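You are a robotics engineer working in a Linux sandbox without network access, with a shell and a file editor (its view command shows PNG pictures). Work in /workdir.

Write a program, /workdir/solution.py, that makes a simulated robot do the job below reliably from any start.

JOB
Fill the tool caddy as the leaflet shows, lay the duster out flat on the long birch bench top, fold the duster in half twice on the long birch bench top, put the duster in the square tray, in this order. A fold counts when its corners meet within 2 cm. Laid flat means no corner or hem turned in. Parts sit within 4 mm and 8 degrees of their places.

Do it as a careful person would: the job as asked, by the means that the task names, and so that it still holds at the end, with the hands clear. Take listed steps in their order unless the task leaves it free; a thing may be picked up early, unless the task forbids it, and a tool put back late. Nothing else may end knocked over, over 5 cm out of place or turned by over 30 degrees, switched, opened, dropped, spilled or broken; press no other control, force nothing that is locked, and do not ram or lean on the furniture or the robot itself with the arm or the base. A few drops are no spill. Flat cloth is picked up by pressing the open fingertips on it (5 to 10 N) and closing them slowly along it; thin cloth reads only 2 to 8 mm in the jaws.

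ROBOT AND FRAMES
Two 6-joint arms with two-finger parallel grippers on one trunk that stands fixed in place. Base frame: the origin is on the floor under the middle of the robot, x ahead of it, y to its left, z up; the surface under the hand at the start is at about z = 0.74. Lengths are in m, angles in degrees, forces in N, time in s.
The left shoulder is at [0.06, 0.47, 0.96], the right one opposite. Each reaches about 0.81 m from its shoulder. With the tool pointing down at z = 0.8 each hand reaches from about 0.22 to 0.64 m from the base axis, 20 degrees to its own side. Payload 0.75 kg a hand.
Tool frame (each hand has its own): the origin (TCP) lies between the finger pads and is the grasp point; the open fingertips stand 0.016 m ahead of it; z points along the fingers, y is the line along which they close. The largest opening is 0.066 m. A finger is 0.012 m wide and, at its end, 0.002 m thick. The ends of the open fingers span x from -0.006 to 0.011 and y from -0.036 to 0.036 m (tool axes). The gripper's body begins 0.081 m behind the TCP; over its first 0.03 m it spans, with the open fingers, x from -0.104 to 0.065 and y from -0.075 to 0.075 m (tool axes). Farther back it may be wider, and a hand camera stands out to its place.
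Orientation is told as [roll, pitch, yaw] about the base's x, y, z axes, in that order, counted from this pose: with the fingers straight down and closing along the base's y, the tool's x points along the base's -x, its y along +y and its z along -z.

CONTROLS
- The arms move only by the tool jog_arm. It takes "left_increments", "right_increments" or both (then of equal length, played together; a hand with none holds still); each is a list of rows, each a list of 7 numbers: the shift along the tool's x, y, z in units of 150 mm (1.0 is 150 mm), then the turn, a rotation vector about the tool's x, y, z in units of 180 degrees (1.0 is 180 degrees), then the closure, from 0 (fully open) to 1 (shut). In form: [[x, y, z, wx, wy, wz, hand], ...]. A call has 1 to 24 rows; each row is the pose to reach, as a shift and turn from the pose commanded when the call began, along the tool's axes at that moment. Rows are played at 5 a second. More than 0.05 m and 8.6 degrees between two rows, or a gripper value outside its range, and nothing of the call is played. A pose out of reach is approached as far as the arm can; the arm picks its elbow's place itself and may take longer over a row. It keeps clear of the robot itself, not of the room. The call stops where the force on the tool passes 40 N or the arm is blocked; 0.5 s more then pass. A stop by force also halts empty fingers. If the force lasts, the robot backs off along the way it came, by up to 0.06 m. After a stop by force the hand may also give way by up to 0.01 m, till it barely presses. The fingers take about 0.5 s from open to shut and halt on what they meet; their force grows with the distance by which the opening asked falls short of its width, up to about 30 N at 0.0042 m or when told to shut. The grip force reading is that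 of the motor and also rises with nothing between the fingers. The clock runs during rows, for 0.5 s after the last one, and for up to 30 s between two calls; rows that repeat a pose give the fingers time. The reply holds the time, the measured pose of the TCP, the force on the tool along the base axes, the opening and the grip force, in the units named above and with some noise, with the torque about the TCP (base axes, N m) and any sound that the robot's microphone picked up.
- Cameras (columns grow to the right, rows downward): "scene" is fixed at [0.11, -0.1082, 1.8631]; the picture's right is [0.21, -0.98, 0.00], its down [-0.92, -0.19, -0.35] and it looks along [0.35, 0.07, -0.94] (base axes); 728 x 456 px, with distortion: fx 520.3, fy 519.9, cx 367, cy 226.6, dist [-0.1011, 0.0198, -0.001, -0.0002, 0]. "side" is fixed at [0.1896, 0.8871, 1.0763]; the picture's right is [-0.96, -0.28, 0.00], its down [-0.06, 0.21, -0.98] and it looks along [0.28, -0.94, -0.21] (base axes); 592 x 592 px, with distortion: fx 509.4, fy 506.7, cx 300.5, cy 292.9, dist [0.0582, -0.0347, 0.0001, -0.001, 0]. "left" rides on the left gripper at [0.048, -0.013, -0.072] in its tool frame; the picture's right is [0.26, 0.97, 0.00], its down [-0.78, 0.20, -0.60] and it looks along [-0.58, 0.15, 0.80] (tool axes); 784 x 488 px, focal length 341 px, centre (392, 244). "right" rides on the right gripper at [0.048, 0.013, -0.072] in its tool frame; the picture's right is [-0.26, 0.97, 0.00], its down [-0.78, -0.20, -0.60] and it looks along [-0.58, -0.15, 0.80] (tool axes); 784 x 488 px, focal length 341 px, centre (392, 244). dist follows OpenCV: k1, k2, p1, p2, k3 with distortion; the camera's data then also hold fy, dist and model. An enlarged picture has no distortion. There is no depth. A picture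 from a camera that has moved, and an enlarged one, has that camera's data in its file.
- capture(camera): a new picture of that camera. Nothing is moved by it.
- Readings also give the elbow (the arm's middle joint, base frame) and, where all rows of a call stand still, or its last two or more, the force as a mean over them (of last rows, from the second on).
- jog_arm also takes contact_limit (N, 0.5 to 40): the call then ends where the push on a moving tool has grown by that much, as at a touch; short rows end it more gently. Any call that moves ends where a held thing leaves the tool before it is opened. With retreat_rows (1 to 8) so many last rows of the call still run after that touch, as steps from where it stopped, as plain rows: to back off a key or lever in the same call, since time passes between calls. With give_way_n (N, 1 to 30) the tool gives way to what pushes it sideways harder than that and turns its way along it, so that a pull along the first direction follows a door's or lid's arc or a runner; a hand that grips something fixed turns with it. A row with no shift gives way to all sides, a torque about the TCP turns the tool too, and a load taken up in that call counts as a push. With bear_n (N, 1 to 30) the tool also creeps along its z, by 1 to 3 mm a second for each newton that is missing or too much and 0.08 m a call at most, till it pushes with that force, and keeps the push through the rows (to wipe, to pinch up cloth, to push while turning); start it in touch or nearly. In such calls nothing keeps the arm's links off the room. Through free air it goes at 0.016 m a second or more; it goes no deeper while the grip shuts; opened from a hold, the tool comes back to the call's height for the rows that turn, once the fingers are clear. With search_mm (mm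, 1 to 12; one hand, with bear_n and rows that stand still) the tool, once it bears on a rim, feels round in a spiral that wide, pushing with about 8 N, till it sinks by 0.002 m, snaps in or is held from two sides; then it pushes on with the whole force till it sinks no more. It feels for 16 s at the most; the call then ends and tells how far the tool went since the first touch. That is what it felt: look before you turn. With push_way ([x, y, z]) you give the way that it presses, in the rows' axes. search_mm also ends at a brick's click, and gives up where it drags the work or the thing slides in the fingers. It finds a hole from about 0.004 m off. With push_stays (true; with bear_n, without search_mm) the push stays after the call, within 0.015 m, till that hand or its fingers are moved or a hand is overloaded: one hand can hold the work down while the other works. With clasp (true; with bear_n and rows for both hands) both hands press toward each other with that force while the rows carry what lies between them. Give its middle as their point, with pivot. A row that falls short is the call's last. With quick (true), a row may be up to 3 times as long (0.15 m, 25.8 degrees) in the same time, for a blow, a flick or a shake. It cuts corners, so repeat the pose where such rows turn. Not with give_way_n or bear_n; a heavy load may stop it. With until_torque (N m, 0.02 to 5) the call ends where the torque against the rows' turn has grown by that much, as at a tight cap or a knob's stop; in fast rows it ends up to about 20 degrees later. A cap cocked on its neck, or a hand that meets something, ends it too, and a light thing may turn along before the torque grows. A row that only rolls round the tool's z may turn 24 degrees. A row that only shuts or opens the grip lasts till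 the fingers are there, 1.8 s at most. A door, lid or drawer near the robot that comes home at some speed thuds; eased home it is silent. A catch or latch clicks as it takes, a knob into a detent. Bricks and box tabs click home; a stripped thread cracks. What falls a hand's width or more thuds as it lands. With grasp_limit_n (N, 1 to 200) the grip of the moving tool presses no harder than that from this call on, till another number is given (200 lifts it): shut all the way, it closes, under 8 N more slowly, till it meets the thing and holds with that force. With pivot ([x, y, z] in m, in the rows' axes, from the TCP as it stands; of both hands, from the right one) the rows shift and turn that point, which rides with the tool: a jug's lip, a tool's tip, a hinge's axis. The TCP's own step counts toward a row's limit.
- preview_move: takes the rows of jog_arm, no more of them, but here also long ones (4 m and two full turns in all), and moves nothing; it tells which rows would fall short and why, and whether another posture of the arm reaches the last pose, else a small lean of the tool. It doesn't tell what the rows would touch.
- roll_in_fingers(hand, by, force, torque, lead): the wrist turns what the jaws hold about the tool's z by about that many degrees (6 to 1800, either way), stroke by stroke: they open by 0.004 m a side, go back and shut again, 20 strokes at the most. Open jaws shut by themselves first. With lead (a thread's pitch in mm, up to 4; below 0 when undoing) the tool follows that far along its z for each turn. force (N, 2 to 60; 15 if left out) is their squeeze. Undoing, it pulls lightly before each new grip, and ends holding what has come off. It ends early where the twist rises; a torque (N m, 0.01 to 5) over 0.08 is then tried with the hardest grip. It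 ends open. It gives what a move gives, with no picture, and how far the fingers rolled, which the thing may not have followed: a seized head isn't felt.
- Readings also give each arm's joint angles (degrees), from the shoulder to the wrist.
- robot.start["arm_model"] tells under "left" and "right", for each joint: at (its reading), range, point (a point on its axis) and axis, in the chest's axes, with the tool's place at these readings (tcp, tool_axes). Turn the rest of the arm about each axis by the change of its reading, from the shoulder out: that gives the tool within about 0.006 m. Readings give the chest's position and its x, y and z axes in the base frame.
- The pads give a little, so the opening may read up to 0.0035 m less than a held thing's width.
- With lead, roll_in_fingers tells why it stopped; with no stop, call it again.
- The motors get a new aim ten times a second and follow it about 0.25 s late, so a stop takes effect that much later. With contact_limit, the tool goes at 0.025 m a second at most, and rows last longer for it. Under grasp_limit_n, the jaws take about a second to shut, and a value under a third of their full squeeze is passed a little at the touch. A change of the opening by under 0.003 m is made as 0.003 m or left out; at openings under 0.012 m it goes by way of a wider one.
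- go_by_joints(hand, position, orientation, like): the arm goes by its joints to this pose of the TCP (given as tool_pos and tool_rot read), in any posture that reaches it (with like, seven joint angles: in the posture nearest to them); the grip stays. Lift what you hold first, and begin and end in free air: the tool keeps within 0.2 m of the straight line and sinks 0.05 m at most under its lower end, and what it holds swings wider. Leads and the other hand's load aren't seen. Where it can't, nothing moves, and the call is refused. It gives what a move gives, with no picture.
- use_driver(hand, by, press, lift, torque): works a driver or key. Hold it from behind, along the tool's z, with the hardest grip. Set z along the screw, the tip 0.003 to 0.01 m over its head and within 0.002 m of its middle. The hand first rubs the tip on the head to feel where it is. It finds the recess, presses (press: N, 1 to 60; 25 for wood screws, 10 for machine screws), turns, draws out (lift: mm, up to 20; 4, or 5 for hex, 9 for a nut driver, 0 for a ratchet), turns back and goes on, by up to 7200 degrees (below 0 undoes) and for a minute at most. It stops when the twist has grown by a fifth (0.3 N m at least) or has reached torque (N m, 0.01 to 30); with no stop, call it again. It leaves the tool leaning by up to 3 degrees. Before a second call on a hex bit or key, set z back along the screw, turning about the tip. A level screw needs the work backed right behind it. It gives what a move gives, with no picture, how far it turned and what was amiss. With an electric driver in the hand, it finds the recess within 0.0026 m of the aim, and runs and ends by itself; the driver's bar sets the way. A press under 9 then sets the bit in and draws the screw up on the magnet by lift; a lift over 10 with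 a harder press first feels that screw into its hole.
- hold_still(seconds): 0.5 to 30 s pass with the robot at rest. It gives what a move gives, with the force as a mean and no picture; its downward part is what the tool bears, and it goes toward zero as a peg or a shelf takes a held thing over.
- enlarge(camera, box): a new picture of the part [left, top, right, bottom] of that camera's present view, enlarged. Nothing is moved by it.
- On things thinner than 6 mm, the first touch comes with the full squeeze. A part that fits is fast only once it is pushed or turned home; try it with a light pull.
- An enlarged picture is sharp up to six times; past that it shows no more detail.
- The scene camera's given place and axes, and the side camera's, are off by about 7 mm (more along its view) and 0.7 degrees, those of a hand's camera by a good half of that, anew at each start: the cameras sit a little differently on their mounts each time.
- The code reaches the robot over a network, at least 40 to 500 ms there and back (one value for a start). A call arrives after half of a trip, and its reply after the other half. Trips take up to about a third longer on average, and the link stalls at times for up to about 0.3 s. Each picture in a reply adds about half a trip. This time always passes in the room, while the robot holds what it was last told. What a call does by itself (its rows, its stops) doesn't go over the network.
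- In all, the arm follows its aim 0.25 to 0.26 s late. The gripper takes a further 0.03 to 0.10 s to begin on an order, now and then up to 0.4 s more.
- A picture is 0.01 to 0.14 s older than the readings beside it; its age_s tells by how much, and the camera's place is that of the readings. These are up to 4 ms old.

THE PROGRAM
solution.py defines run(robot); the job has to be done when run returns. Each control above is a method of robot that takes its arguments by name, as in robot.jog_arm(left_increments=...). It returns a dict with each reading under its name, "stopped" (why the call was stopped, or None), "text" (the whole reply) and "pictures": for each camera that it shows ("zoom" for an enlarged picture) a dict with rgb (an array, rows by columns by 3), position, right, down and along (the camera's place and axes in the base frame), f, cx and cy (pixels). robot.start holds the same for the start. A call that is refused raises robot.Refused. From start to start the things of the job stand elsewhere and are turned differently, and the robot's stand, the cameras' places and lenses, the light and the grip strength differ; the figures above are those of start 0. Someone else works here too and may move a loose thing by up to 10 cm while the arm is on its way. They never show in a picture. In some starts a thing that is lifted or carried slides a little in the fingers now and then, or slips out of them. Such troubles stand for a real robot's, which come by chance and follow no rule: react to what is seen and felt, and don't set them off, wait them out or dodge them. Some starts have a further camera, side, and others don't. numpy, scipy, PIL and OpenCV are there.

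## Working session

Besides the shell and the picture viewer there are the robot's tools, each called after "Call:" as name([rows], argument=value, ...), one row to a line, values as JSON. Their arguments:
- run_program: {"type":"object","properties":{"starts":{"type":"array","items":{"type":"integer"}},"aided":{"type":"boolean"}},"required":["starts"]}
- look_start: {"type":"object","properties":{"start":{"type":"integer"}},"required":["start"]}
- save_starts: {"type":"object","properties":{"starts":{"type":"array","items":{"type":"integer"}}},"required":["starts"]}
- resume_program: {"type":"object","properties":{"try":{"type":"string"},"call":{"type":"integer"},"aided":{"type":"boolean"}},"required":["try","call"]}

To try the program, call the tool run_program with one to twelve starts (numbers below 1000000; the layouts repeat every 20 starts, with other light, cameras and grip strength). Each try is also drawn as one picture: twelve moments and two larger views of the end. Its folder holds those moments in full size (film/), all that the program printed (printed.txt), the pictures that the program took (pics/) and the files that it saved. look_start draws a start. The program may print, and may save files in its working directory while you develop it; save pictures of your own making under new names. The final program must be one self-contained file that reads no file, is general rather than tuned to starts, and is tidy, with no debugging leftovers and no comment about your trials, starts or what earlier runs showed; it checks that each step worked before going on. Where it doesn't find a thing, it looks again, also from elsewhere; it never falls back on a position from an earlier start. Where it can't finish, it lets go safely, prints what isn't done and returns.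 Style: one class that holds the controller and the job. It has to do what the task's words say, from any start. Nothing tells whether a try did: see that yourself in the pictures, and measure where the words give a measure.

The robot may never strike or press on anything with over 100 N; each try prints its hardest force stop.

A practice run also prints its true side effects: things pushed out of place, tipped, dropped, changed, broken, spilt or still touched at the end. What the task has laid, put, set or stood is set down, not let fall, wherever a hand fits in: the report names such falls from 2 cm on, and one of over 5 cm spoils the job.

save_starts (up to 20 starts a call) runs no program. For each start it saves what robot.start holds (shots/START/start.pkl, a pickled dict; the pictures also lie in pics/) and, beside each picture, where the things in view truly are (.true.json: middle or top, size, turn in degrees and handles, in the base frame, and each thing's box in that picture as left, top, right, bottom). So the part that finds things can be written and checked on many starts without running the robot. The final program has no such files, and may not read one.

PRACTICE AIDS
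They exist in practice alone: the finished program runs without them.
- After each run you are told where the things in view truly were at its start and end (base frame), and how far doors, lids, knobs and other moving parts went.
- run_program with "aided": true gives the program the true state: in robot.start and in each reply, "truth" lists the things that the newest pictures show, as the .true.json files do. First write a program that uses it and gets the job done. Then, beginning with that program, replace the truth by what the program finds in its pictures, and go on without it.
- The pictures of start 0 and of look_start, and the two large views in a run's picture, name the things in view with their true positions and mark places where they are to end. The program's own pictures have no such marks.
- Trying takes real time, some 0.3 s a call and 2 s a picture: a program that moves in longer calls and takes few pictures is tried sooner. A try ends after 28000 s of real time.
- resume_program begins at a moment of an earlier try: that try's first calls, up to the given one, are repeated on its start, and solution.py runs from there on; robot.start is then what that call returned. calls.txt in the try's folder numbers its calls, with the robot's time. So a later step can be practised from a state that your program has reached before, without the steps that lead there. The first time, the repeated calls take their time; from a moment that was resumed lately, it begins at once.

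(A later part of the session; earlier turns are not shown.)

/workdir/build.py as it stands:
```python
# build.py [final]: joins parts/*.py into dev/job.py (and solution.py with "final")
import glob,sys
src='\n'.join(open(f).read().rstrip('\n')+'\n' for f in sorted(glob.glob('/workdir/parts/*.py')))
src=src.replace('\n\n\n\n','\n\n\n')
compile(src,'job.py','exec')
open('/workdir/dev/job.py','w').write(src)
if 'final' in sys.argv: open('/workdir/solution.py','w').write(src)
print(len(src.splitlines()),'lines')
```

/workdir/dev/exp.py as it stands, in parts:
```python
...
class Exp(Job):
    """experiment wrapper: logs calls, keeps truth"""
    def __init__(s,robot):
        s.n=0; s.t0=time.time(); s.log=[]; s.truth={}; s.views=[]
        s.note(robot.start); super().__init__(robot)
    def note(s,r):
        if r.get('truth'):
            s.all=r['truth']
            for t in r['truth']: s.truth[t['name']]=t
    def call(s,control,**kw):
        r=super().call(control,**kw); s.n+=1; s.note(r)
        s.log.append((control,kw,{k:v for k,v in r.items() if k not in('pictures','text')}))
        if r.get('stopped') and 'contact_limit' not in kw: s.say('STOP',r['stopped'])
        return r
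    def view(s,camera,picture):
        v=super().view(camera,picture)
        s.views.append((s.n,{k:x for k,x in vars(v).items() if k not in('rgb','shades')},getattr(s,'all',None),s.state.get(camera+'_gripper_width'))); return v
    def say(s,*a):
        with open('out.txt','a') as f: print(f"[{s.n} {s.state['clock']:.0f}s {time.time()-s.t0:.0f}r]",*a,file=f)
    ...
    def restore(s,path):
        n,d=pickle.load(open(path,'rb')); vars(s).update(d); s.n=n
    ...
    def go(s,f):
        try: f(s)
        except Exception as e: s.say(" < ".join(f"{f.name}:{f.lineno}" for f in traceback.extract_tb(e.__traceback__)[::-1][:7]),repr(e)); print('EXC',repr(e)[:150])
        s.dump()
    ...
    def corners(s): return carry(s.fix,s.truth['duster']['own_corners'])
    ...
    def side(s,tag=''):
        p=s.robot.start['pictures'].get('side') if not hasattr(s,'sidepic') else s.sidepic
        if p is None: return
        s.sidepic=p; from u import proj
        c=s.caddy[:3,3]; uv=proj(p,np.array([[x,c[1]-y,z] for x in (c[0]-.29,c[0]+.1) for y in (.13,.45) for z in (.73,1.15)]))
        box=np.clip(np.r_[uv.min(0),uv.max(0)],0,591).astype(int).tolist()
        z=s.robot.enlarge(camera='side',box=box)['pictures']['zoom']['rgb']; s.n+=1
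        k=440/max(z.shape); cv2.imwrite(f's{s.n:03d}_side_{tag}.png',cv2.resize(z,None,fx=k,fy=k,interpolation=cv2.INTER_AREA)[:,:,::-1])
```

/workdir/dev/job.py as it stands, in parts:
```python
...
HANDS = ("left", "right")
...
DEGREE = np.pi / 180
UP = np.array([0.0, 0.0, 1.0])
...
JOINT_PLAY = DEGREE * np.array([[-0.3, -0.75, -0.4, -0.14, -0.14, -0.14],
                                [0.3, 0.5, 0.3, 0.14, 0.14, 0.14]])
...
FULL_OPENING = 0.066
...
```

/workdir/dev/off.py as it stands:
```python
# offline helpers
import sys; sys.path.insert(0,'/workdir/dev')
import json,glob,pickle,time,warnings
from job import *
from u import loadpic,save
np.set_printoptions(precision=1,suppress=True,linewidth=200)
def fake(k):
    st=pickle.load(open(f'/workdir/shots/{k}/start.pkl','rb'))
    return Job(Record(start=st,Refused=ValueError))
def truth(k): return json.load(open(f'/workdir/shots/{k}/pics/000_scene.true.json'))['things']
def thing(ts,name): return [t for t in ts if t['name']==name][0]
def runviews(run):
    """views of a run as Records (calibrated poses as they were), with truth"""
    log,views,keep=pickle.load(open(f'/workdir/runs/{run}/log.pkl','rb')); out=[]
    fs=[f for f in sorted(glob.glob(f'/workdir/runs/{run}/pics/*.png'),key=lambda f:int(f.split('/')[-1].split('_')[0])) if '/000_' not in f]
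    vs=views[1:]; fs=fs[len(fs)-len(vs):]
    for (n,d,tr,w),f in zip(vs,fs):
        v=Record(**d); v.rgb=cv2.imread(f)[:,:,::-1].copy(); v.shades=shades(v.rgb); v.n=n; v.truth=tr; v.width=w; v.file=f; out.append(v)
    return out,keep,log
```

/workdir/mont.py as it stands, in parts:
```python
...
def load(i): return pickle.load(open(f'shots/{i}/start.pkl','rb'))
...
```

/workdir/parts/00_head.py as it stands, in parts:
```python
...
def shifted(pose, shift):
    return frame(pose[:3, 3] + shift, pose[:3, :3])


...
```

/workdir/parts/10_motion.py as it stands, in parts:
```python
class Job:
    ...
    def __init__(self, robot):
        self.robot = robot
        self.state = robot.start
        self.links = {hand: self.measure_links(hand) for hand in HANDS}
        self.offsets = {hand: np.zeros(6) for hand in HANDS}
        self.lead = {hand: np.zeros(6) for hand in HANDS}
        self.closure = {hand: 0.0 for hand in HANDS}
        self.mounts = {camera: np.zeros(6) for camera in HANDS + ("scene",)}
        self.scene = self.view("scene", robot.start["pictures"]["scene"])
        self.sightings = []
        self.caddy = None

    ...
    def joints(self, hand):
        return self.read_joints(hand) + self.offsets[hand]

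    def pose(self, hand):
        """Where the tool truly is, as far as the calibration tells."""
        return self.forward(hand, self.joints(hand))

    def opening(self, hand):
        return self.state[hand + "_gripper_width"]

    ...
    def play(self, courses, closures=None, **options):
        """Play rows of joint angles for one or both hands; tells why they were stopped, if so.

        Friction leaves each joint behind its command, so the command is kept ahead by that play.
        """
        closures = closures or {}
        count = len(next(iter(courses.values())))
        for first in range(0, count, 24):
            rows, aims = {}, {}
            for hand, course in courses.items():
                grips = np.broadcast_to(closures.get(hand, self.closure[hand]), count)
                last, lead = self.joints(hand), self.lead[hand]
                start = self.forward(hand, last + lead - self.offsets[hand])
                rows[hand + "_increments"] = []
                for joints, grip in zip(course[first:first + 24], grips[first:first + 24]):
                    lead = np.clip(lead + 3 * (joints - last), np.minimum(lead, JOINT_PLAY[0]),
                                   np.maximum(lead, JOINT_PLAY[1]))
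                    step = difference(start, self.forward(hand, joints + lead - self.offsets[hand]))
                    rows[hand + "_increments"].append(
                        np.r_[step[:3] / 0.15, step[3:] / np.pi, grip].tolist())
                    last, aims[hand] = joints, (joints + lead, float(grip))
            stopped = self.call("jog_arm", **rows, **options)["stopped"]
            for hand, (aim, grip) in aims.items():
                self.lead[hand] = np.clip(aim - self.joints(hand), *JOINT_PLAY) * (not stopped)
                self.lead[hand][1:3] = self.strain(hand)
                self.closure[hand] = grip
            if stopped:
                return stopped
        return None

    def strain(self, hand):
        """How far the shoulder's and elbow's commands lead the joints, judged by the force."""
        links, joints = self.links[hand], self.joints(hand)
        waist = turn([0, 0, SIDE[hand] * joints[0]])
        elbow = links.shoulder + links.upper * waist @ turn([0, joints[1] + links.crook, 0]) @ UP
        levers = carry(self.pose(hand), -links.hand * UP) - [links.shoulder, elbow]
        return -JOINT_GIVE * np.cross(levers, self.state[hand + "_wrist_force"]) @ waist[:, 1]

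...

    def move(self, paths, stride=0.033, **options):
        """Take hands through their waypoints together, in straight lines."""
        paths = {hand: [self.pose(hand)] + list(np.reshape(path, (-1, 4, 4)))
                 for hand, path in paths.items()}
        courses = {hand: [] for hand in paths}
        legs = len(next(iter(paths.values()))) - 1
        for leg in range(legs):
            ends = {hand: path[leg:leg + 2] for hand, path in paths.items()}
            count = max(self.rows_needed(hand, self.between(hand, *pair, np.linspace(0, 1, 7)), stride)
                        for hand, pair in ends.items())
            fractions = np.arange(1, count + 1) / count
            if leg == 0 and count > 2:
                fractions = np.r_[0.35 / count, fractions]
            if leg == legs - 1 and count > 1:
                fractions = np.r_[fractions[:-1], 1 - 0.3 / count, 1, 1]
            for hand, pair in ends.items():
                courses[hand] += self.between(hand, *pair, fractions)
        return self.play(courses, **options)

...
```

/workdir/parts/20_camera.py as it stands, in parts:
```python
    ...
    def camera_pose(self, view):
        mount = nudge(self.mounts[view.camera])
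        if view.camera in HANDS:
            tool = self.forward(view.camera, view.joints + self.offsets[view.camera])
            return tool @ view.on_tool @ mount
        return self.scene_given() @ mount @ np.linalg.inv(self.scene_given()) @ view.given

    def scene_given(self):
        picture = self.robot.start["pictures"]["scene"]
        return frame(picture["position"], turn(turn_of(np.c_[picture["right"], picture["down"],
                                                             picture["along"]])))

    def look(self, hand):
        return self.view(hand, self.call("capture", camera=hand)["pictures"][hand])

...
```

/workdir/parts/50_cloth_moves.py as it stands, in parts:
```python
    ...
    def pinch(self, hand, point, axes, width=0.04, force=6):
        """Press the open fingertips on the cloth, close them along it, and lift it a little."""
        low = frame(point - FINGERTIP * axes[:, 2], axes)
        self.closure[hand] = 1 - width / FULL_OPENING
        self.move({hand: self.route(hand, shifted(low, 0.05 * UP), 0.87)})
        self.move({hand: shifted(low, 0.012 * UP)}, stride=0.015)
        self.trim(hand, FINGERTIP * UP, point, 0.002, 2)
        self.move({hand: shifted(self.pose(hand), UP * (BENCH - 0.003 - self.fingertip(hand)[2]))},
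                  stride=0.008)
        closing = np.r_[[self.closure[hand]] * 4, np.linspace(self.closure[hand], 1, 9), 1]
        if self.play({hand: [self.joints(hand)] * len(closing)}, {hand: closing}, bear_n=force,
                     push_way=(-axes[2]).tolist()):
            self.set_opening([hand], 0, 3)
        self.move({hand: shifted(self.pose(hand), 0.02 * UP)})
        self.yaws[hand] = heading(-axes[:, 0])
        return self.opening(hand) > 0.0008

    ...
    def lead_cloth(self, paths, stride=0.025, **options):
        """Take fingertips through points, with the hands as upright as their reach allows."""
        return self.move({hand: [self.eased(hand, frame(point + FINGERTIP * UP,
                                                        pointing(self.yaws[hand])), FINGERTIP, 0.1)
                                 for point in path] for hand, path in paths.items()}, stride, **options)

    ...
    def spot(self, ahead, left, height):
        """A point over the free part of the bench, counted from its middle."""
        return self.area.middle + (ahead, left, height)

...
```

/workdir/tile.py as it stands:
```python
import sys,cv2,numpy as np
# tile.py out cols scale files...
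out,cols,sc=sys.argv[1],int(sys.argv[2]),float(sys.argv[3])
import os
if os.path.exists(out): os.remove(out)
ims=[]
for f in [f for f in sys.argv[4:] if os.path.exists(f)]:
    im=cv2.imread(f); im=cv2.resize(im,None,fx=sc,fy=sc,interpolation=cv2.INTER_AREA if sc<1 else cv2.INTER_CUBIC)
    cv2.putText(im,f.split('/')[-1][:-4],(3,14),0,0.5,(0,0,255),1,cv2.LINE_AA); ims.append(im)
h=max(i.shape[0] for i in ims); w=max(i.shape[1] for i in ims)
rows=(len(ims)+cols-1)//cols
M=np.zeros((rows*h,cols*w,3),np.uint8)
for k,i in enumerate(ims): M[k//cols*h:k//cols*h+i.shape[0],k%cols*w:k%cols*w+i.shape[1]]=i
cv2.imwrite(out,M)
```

View /workdir/runs/011_start9/film.png

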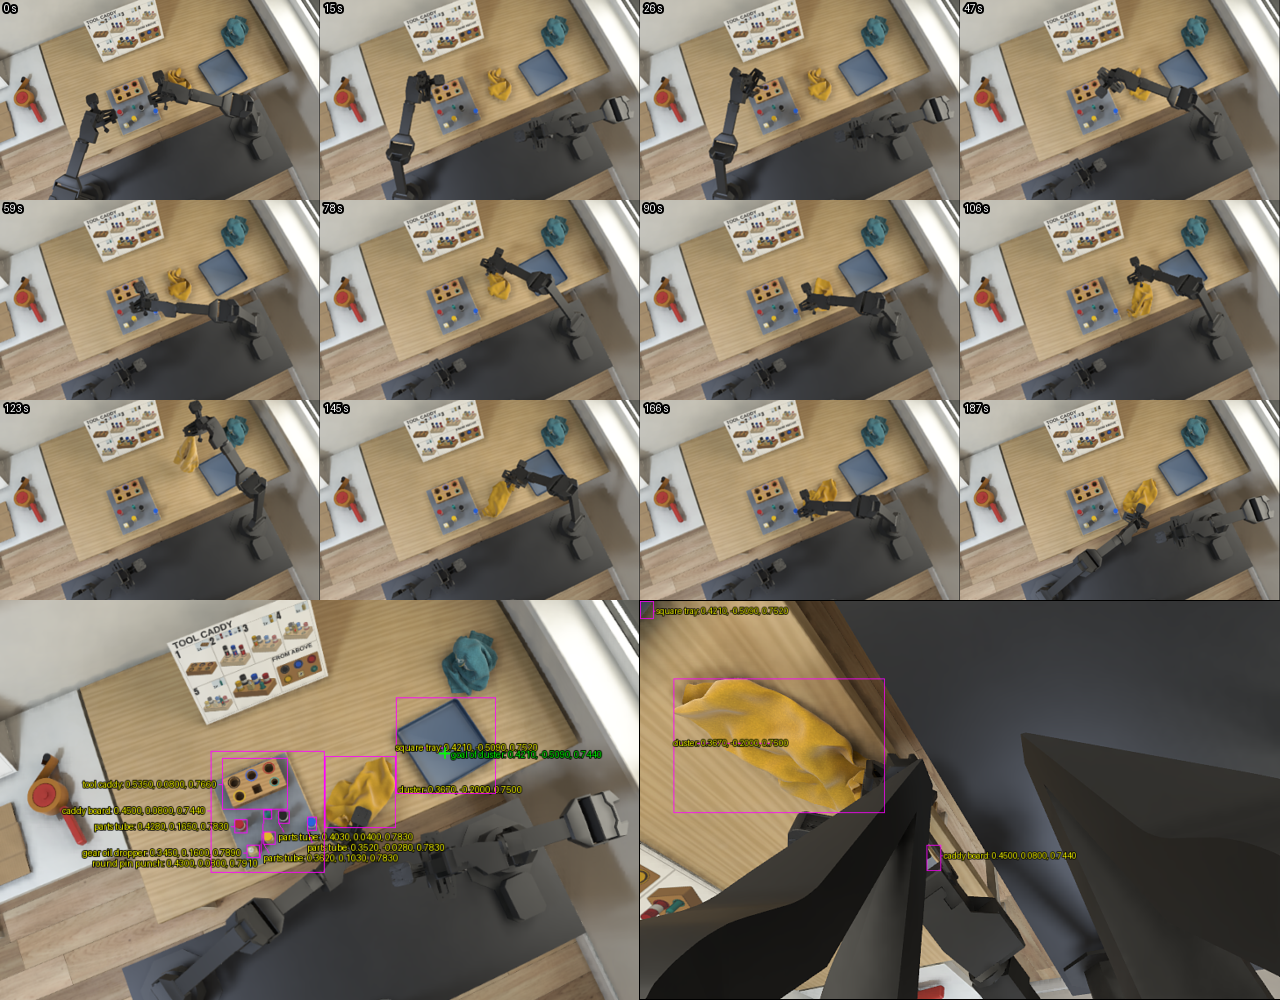

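```bash
cd /workdir && python - <<'EOF'
p='/workdir/parts/10_motion.py'; s=open(p).read()
s=s.replace('''                last, lead = self.joints(hand), self.lead[hand]
''','''                last, lead, wanted = self.joints(hand), self.lead[hand], self.lead[hand]
''').replace('''                    lead = np.clip(lead + 3 * (joints - last), np.minimum(lead, JOINT_PLAY[0]),
                                   np.maximum(lead, JOINT_PLAY[1]))
''','''                    wanted = np.clip(wanted + 3 * (joints - last), np.minimum(wanted, JOINT_PLAY[0]),
                                     np.maximum(wanted, JOINT_PLAY[1]))
                    lead = lead + np.clip(wanted - lead, -0.7 * DEGREE, 0.7 * DEGREE)
''').replace('''        self.scene = self.view("scene"''','''        self.scene = None
        self.scene = self.view("scene"''').replace("stride=0.033","stride=0.031")
open(p,'w').write(s)
p='/workdir/parts/20_camera.py'; s=open(p).read()
a=s.index('        return self.scene_given() @ mount'); b=s.index('    def look(self')
s=s[:a]+'''        given = (self.scene or view).given
        return given @ mount @ np.linalg.inv(given) @ view.given

'''+s[b:]
open(p,'w').write(s)
p='/workdir/parts/50_cloth_moves.py'; s=open(p).read()
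s=s.replace("self.move({hand: shifted(self.pose(hand), 0.02 * UP)})","self.move({hand: shifted(self.pose(hand), 0.025 * UP)}, stride=0.009)")
open(p,'w').write(s)
p='/workdir/dev/exp.py'; s=open(p).read()
s=s.replace('''    def __init__(s,robot):
        s.n=0; s.t0=time.time(); s.log=[]; s.truth={}; s.views=[]
        s.note(robot.start); super().__init__(robot)
''','''    def __init__(s,robot,resume=None,closure=None):
        s.n=0; s.t0=time.time(); s.log=[]; s.truth={}; s.views=[]; s.note(robot.start)
        if resume is None:
            super().__init__(robot); s.sidepic=robot.start['pictures'].get('side'); return
        s.robot=robot; s.state=robot.start; s.restore(resume); s.sightings=[]; s.views=[None]
        if not hasattr(s,'sidepic'): s.sidepic=pickle.load(open(f"/workdir/shots/{resume.split('start')[1].split('/')[0]}/start.pkl",'rb'))['pictures']['side']
        if 'left_tool_pos' not in s.state: s.call('hold_still',seconds=.5)
        for h in HANDS:
            s.lead[h]=np.zeros(6); s.lead[h][1:3]=s.strain(h); s.closure[h]=1. if s.opening(h)<.012 else 1-s.opening(h)/FULL_OPENING
''').replace("p=s.robot.start['pictures'].get('side') if not hasattr(s,'sidepic') else s.sidepic","p=s.sidepic")
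s=s.replace("s.sidepic=p; from u","from u").replace("z=s.robot.enlarge(camera='side',box=box)['pictures']['zoom']['rgb']; s.n+=1","r=s.robot.enlarge(camera='side',box=box); s.note(r); z=r['pictures']['zoom']['rgb']; s.n+=1; s.views.append(None)\n        if 'duster' in s.truth: s.say('side',tag,((s.corners()-s.area.middle)*1000).round().astype(int).tolist())")
s=s.replace("(c[0]-.29,c[0]+.1) for y in (.13,.45) for z in (.73,1.15)","(c[0]-.27,c[0]+.12) for y in (.28,.4) for z in (.73,1.17)")
open(p,'w').write(s)
p='/workdir/dev/off.py'; s=open(p).read()
s=s.replace("    for (n,d,tr,w),f in zip(vs,fs):\n","    for e,f in zip(vs,fs):\n        if e is None: continue\n        n,d,tr,w=e\n")
open(p,'w').write(s)
EOF
python build.py
cat > solution.py <<'EOF'
import sys; sys.path.insert(0,'/workdir/dev')
from exp import *
def main(s):
    h='right'; s.yaws[h]=0.
    s.lead_cloth({h:[s.spot(.1,-.05,.41)]}); s.side('a')
    s.call('hold_still',seconds=3); s.side('b')
    def shake(d,n):
        R=s.pose(h)[:3,:3]; v=R.T@np.array(d)/.15
        rows=[[*map(float,v*k),0,0,0,1] for k in [1,0]*n+[0,0]]
        s.call('jog_arm',right_increments=rows,quick=True)
    shake([0,0,.08],4); s.side('up')
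    shake([-.12,0,0],4); s.side('x')
    s.yaws[h]=1.5; s.lead_cloth({h:[s.spot(.1,-.05,.41)]}); s.side('turned')
    s.yaws[h]=-1.5; s.lead_cloth({h:[s.spot(.1,-.05,.41)]}); s.side('turned')
def run(robot): Exp(robot,'/workdir/runs/011_start9/cal.pkl').go(main)
EOF
```

```text
694 lines
```

Call:
resume_program(try="011_start9", call=56, aided=true)

```text
start 9: the program ran to its end; ended at 153 s after 13 calls; force stops 0; side effects: duster is still touched; picture: runs/012_start9/film.png
truly, at the start (base frame, m): parts tube middle [0.403, 0.04, 0.783], turned 117.0 degrees; parts tube middle [0.352, -0.028, 0.783], turned 76.0 degrees; parts tube middle [0.428, 0.165, 0.783], turned -90.0 degrees; parts tube middle [0.362, 0.103, 0.783], turned -80.0 degrees; gear oil dropper middle [0.345, 0.16, 0.789], turned -90.0 degrees; round pin punch middle [0.43, 0.08, 0.791], turned -90.0 degrees; duster middle [0.467, -0.222, 0.756], its own corners [[0.545, -0.196, 0.741], [0.555, -0.277, 0.752], [0.388, -0.206, 0.741], [0.409, -0.164, 0.742]], 24% lying open; long birch bench top top [0.67, -0.21, 0.74], turned -90.0 degrees; square tray top [0.421, -0.509, 0.744], turned -84.0 degrees; caddy board middle [0.45, 0.08, 0.744], turned -90.0 degrees; tool caddy middle [0.535, 0.08, 0.766], turned -90.0 degrees
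truly, at the end (base frame, m): parts tube middle [0.403, 0.04, 0.783], turned 117.0 degrees; parts tube middle [0.352, -0.028, 0.783], turned 76.0 degrees; parts tube middle [0.428, 0.165, 0.783], turned -90.0 degrees; parts tube middle [0.362, 0.103, 0.783], turned -80.0 degrees; gear oil dropper middle [0.345, 0.16, 0.789], turned -90.0 degrees; round pin punch middle [0.43, 0.08, 0.791], turned -90.0 degrees; duster middle [0.533, -0.229, 1.004], its own corners [[0.517, -0.186, 0.836], [0.58, -0.229, 0.897], [0.524, -0.292, 1.099], [0.545, -0.231, 0.974]], 11% lying open; long birch bench top top [0.67, -0.21, 0.74], turned -90.0 degrees; square tray top [0.421, -0.509, 0.744], turned -84.0 degrees
```

```bash
cd /workdir && d=$(ls -d runs/012*); cat $d/out.txt | cut -c1-160; python tile.py v/a.png 6 0.7 $d/s[0-9]*.png
```

```text
[38 125s 4r] side a [[37, -74, 78], [92, 14, 142], [150, -56, 374], [72, -31, 216]]
[40 128s 9r] side b [[32, -74, 78], [87, 15, 143], [150, -56, 375], [72, -32, 216]]
[42 130s 12r] side up [[37, -69, 127], [98, 18, 193], [152, -53, 428], [75, -28, 266]]
[44 140s 31r] side x [[20, -57, 129], [89, 25, 192], [148, -43, 431], [71, -9, 268]]
[46 144s 38r] side turned [[136, -131, 77], [48, -75, 137], [135, -19, 366], [88, -87, 213]]
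[49 153s 53r] side turned [[88, 20, 96], [149, -25, 156], [94, -87, 359], [114, -27, 234]]
```

View /workdir/v/a.png

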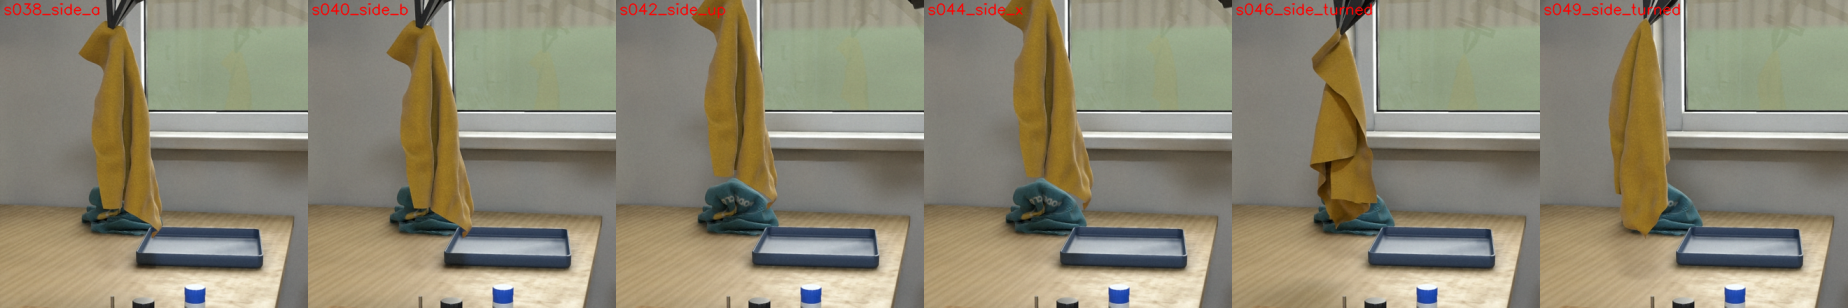

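```bash
cd /workdir && ls && wc -l parts/*.py dev/*.py && cat build.py
```

```text
an1.py
an2.py
an3.py
build.py
dev
mont.py
parts
pics
pnp.pkl
runs
shots
solution.py
start0
t1.py
t2.py
tile.py
v
  151 parts/00_head.py
  219 parts/10_motion.py
  198 parts/20_camera.py
  124 parts/50_cloth_moves.py
   60 dev/base.py
   73 dev/exp.py
  694 dev/job.py
   29 dev/kin.py
   21 dev/off.py
   53 dev/pnp.py
   20 dev/u.py
 1642 total
# build.py [final]: joins parts/*.py into dev/job.py (and solution.py with "final")
import glob,sys
src='\n'.join(open(f).read().rstrip('\n')+'\n' for f in sorted(glob.glob('/workdir/parts/*.py')))
src=src.replace('\n\n\n\n','\n\n\n')
compile(src,'job.py','exec')
open('/workdir/dev/job.py','w').write(src)
if 'final' in sys.argv: open('/workdir/solution.py','w').write(src)
print(len(src.splitlines()),'lines')
```

```bash
cd /workdir && cat parts/00_head.py parts/10_motion.py
```

```text
"""Fill the tool caddy, then flatten the duster, fold it twice and put it in the tray.

Lengths are in metres, angles in radians unless a name says otherwise, and poses are
4 x 4 matrices in the base frame.
"""
from itertools import product
from types import SimpleNamespace as Record

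import cv2
import numpy as np
from scipy import ndimage
from scipy.optimize import least_squares
from scipy.spatial.transform import Rotation

# The robot.
HANDS = ("left", "right")
SIDE = {"left": -1.0, "right": 1.0}
DEGREE = np.pi / 180
UP = np.array([0.0, 0.0, 1.0])
FINGERS_DOWN = np.diag([-1.0, 1.0, -1.0])
FLANGE = np.array([[0.0, 0.0, 1.0], [0.0, 1.0, 0.0], [-1.0, 0.0, 0.0]])
JOINT_LOW = DEGREE * np.array([-165, -95, 34, -100, 20, -168])
JOINT_HIGH = DEGREE * np.array([165, 64, 165, 100, 120, 168])
JOINT_PLAY = DEGREE * np.array([[-0.3, -0.75, -0.4, -0.14, -0.14, -0.14],
                                [0.3, 0.5, 0.3, 0.14, 0.14, 0.14]])
JOINT_GIVE = 0.42 * DEGREE
PARKED = DEGREE * np.array([80, -20, 115, 0, 85, 0])
FULL_OPENING = 0.066
FINGERTIP = 0.016
HAND_CAMERA = np.array([0.048, 0.0, -0.072])

# The bench and the things on it.
BENCH = 0.74
BOARD_THICKNESS = 0.009
CADDY = np.array([0.092, 0.172, 0.034])
BOARD_TOP = BENCH + BOARD_THICKNESS
CADDY_TOP = BOARD_TOP + CADDY[2]
WOOD = np.array([0.30, -0.42])
# The caddy's holes as the leaflet shows them from above, and the coloured rings round them.
HOLES = {
    "red tube": (0.023, -0.056), "blue tube": (0.023, 0.0), "black tube": (0.023, 0.056),
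    "yellow tube": (-0.023, 0.056), "dropper": (-0.023, 0.0), "punch": (-0.023, -0.056),
}
RINGS = {
    "red tube": (0.01685, (0.90, 0.46)), "blue tube": (0.01685, (-0.96, 1.13)),
    "black tube": (0.01685, (-0.27, 0.46)), "yellow tube": (0.01685, (-0.07, -0.77)),
    "punch": (0.01285, (-1.04, 0.31)),
}
DUSTER = 0.27


def turn(vector):
    """The rotation matrix of a rotation vector."""
    return cv2.Rodrigues(np.array(vector, float))[0]


def turn_of(axes):
    """The rotation vector of a rotation matrix."""
    return Rotation.from_matrix(axes).as_rotvec()


def frame(position=(0, 0, 0), axes=np.eye(3)):
    pose = np.eye(4)
    pose[:3, :3], pose[:3, 3] = axes, position
    return pose


def nudge(six):
    """The pose made of a shift and a rotation vector."""
    return frame(six[:3], turn(six[3:]))


def difference(start, end):
    """The shift and rotation vector from one pose to another, in the axes of the first."""
    step = np.linalg.inv(start) @ end
    return np.r_[step[:3, 3], turn_of(step[:3, :3])]


def carry(pose, points):
    return np.asarray(points) @ pose[:3, :3].T + pose[:3, 3]


def shifted(pose, shift):
    return frame(pose[:3, 3] + shift, pose[:3, :3])


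def at_height(point, height):
    return np.array([point[0], point[1], height])


def pointing(yaw=0.0, lean=0.0, roll=0.0):
    """Tool axes with the fingers down, leaning toward the heading yaw."""
    return turn([0, 0, yaw]) @ turn([0, -lean, 0]) @ turn([roll, 0, 0]) @ FINGERS_DOWN


def length(vectors):
    return np.linalg.norm(vectors, axis=-1)


def unit(vectors):
    return vectors / np.maximum(length(vectors), 1e-12)[..., None]


def heading(vector):
    return np.arctan2(vector[1], vector[0])


def circle(count):
    angles = np.arange(count) * 2 * np.pi / count
    return np.c_[np.cos(angles), np.sin(angles), np.zeros(count)]


def shades(rgb, blur=0.7):
    """Per pixel: log red over green, log blue over green, and log brightness."""
    logs = np.log(cv2.GaussianBlur(rgb.astype(np.float32), (0, 0), blur) + 10)
    red, green, blue = cv2.split(logs)
    return cv2.merge([red - green, blue - green, (red + green + blue) / 3])


def project(view, points, pose=None):
    """The pixels of points in a view, whose camera may be given another pose."""
    pose = view.pose if pose is None else pose
    local = (np.asarray(points) - pose[:3, 3]) @ pose[:3, :3]
    plane = local[..., :2] / np.maximum(local[..., 2:], 1e-3)
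    if view.bend is not None:
        square = np.minimum((plane ** 2).sum(-1, keepdims=True), 2.0)
        plane = plane * (1 + view.bend[0] * square + view.bend[1] * square ** 2)
    return plane * view.focal + view.centre


def sample(image, pixels):
    """The image's values at pixels, NaN outside it."""
    grid = pixels.reshape(-1, pixels.shape[-2], 2).astype(np.float32)
    values = cv2.remap(image, grid, None, cv2.INTER_LINEAR, borderValue=(np.nan,) * 4)
    return values.reshape(pixels.shape[:-1] + image.shape[2:])


def ground(low, high, height, cell):
    """A grid of points on a level plane; rows go along x and columns along y."""
    x, y = np.meshgrid(np.arange(low[0], high[0], cell), np.arange(low[1], high[1], cell),
                       indexing="ij")
    return np.dstack([x, y, np.full_like(x, height)])


def annulus(inner, outer, cell):
    """A filter kernel that averages between two radii."""
    reach = int(0.026 / cell)
    radius = np.hypot(*np.mgrid[-reach:reach + 1, -reach:reach + 1]) * cell
    kernel = ((radius >= inner) & (radius <= outer)).astype(np.float32)
    return kernel / kernel.sum()


class Job:
    """The arms' controller and the job. A step that cannot be done raises RuntimeError."""

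    def __init__(self, robot):
        self.robot = robot
        self.state = robot.start
        self.links = {hand: self.measure_links(hand) for hand in HANDS}
        self.offsets = {hand: np.zeros(6) for hand in HANDS}
        self.lead = {hand: np.zeros(6) for hand in HANDS}
        self.closure = {hand: 0.0 for hand in HANDS}
        self.mounts = {camera: np.zeros(6) for camera in HANDS + ("scene",)}
        self.scene = None
        self.scene = self.view("scene", robot.start["pictures"]["scene"])
        self.sightings = []
        self.caddy = None

    # ---- Kinematics ----

    def measure_links(self, hand):
        model = self.robot.start["arm_model"][hand]
        shoulder, elbow, wrist = np.array(model["point"])[[1, 3, 5]]
        upper = elbow - shoulder
        outward = upper @ turn([0, 0, SIDE[hand] * model["at"][0] * DEGREE])[:, 0]
        return Record(shoulder=shoulder + self.state["chest position"], upper=length(upper),
                      crook=np.arctan2(outward, upper[2]) - model["at"][1] * DEGREE,
                      fore=length(wrist - elbow), hand=length(model["tcp"] - wrist))

    def forward(self, hand, joints):
        """The tool's pose at six joint angles."""
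        links, side = self.links[hand], SIDE[hand]
        waist = turn([0, 0, side * joints[0]])
        fore = waist @ turn([0, joints[1] + joints[2] - np.pi / 2, 0])
        axes = (fore @ turn([side * joints[3], 0, 0]) @ turn([0, joints[4], 0])
                @ turn([side * joints[5], 0, 0]) @ FLANGE)
        upper = waist @ turn([0, joints[1] + links.crook, 0]) @ UP
        return frame(links.shoulder + links.upper * upper + links.fore * fore[:, 0]
                     + links.hand * axes[:, 2], axes)

    def inverse(self, hand, pose):
        """The joint angles for a tool pose; out of reach, the arm is stretched toward it."""
        links, side = self.links[hand], SIDE[hand]
        wrist = pose[:3, 3] - links.hand * pose[:3, 2] - links.shoulder
        cosine = (wrist @ wrist - links.upper ** 2 - links.fore ** 2) / (2 * links.upper * links.fore)
        bend = np.arccos(np.clip(cosine, -1, 1))
        raised = np.arctan2(length(wrist[:2]), wrist[2]) - np.arctan2(
            links.fore * np.sin(bend), links.upper + links.fore * np.cos(bend))
        fore = turn([0, 0, heading(wrist)]) @ turn([0, raised + bend - np.pi / 2, 0])
        rest = fore.T @ pose[:3, :3] @ FLANGE.T
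        return np.array([side * heading(wrist), raised - links.crook, bend + links.crook,
                         side * np.arctan2(rest[1, 0], -rest[2, 0]),
                         np.arccos(np.clip(rest[0, 0], -1, 1)),
                         side * np.arctan2(rest[0, 1], rest[0, 2])])

    def slack(self, hand, *poses):
        """How far the joints stay from their limits at these poses; negative if out of reach."""
        joints = np.array([self.inverse(hand, pose) for pose in poses])
        return min((joints - JOINT_LOW).min(), (JOINT_HIGH - joints).min())

    def read_joints(self, hand):
        angles = Rotation.from_euler("xyz", self.state[hand + "_tool_rot"], degrees=True)
        return self.inverse(hand, frame(self.state[hand + "_tool_pos"],
                                        angles.as_matrix() @ FINGERS_DOWN))

    def joints(self, hand):
        return self.read_joints(hand) + self.offsets[hand]

    def pose(self, hand):
        """Where the tool truly is, as far as the calibration tells."""
        return self.forward(hand, self.joints(hand))

    def opening(self, hand):
        return self.state[hand + "_gripper_width"]

    # ---- Motion ----

    def call(self, control, **arguments):
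        reply = getattr(self.robot, control)(**arguments)
        if "left_tool_pos" in reply:
            self.state = reply
        return reply

    def play(self, courses, closures=None, **options):
        """Play rows of joint angles for one or both hands; tells why they were stopped, if so.

        Friction leaves each joint behind its command, so the command is kept ahead by that play.
        """
        closures = closures or {}
        count = len(next(iter(courses.values())))
        for first in range(0, count, 24):
            rows, aims = {}, {}
            for hand, course in courses.items():
                grips = np.broadcast_to(closures.get(hand, self.closure[hand]), count)
                last, lead, wanted = self.joints(hand), self.lead[hand], self.lead[hand]
                start = self.forward(hand, last + lead - self.offsets[hand])
                rows[hand + "_increments"] = []
                for joints, grip in zip(course[first:first + 24], grips[first:first + 24]):
                    wanted = np.clip(wanted + 3 * (joints - last), np.minimum(wanted, JOINT_PLAY[0]),
                                     np.maximum(wanted, JOINT_PLAY[1]))
                    lead = lead + np.clip(wanted - lead, -0.7 * DEGREE, 0.7 * DEGREE)
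                    step = difference(start, self.forward(hand, joints + lead - self.offsets[hand]))
                    rows[hand + "_increments"].append(
                        np.r_[step[:3] / 0.15, step[3:] / np.pi, grip].tolist())
                    last, aims[hand] = joints, (joints + lead, float(grip))
            stopped = self.call("jog_arm", **rows, **options)["stopped"]
            for hand, (aim, grip) in aims.items():
                self.lead[hand] = np.clip(aim - self.joints(hand), *JOINT_PLAY) * (not stopped)
                self.lead[hand][1:3] = self.strain(hand)
                self.closure[hand] = grip
            if stopped:
                return stopped
        return None

    def strain(self, hand):
        """How far the shoulder's and elbow's commands lead the joints, judged by the force."""
        links, joints = self.links[hand], self.joints(hand)
        waist = turn([0, 0, SIDE[hand] * joints[0]])
        elbow = links.shoulder + links.upper * waist @ turn([0, joints[1] + links.crook, 0]) @ UP
        levers = carry(self.pose(hand), -links.hand * UP) - [links.shoulder, elbow]
        return -JOINT_GIVE * np.cross(levers, self.state[hand + "_wrist_force"]) @ waist[:, 1]

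    def eased(self, hand, pose, pivot=0.0, margin=-0.04):
        """The pose, tilted outward about a point of the tool's axis until it is within reach."""
        point = carry(pose, pivot * UP)
        hinge = np.cross(unit(at_height(point - self.links[hand].shoulder, 0)), UP)
        best = (-np.inf, pose)
        for tilt in range(80):
            axes = turn(hinge * tilt * DEGREE) @ pose[:3, :3]
            tilted = frame(point - pivot * axes[:, 2], axes)
            slack = self.slack(hand, tilted)
            if slack > best[0]:
                best = (slack, tilted)
            if slack > margin:
                break
        return best[1]

    def between(self, hand, start, end, fractions):
        """Joint rows along a straight line, turning the way that the wrist can follow."""
        change = self.inverse(hand, end) - self.inverse(hand, start)
        spin = SIDE[hand] * (change[0] - change[5]) * UP
        tilt = turn_of(turn(-spin) @ end[:3, :3] @ start[:3, :3].T)
        margin = min(-0.04, self.slack(hand, start, end) - 0.01)
        poses = [frame(start[:3, 3] + part * (end[:3, 3] - start[:3, 3]),
                       turn(part * spin) @ turn(part * tilt) @ start[:3, :3]) for part in fractions]
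        return [self.inverse(hand, self.eased(hand, pose, margin=margin)) for pose in poses]

    def rows_needed(self, hand, course, stride):
        poses = [self.forward(hand, joints) for joints in course]
        steps = np.array([difference(a, b) for a, b in zip(poses, poses[1:])])
        size = max(length(steps[:, :3]).max() / stride, length(steps[:, 3:]).max() / (5.5 * DEGREE))
        return max(1, int(np.ceil(size * len(steps) - 0.01)))

    def move(self, paths, stride=0.031, **options):
        """Take hands through their waypoints together, in straight lines."""
        paths = {hand: [self.pose(hand)] + list(np.reshape(path, (-1, 4, 4)))
                 for hand, path in paths.items()}
        courses = {hand: [] for hand in paths}
        legs = len(next(iter(paths.values()))) - 1
        for leg in range(legs):
            ends = {hand: path[leg:leg + 2] for hand, path in paths.items()}
            count = max(self.rows_needed(hand, self.between(hand, *pair, np.linspace(0, 1, 7)), stride)
                        for hand, pair in ends.items())
            fractions = np.arange(1, count + 1) / count
            if leg == 0 and count > 2:
                fractions = np.r_[0.35 / count, fractions]
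            if leg == legs - 1 and count > 1:
                fractions = np.r_[fractions[:-1], 1 - 0.3 / count, 1, 1]
            for hand, pair in ends.items():
                courses[hand] += self.between(hand, *pair, fractions)
        return self.play(courses, **options)

    def settle(self, goals, tolerance=0.003, tries=3):
        """Correct small misses until the hands rest at their goals; tells the miss that is left."""
        for left in range(tries, -1, -1):
            misses = {hand: difference(goal, self.pose(hand)) for hand, goal in goals.items()}
            misses = {hand: np.hypot(length(miss[:3]), 0.05 * length(miss[3:]))
                      for hand, miss in misses.items()}
            off = {hand: goals[hand] for hand in goals if misses[hand] > tolerance}
            if not off or not left:
                return max(misses.values())
            self.move(off)

    def trim(self, hand, spot, target, tolerance=0.001, tries=5):
        """Swing the wrist, which has the least play, until a spot of the tool is over a target."""
        for _ in range(tries):
            pose = self.pose(hand)
            miss = at_height(target - carry(pose, spot), 0)
            if length(miss) < tolerance:
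                return
            wrist = carry(pose, -self.links[hand].hand * UP)
            lever = carry(pose, spot) - wrist
            swing = turn(0.7 * np.cross(UP, miss) / lever[2])
            self.move({hand: frame(wrist + swing @ (pose[:3, 3] - wrist), swing @ pose[:3, :3])})

    def set_opening(self, hands, width, rows=2, **options):
        for_all = np.full(rows, 1 - width / FULL_OPENING)
        return self.play({hand: [self.joints(hand)] * rows for hand in hands},
                         {hand: for_all for hand in hands}, **options)

    def route(self, hand, goal, height):
        """Waypoints up to a safe height, across and down."""
        here = self.pose(hand)
        return [self.eased(hand, shifted(pose, UP * max(0, height - pose[2, 3])))
                for pose in (here, goal)] + [goal]

    def travel(self, goals, height=0.93, tolerance=0.004):
        """Bring hands to their goals over the top of everything on the bench."""
        stopped = self.move({hand: self.route(hand, goal, height) for hand, goal in goals.items()})
        if not stopped:
            self.settle(goals, tolerance)
        return stopped

    def park(self, *hands):
        """Take hands back over the robot's own stand, out of the scene camera's way."""
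        goals = {hand: self.forward(hand, PARKED) for hand in hands}
        goals = {hand: goal for hand, goal in goals.items()
                 if length(goal[:3, 3] - self.pose(hand)[:3, 3]) > 0.03}
        if goals:
            self.travel(goals, 0.97, 0.03)
```

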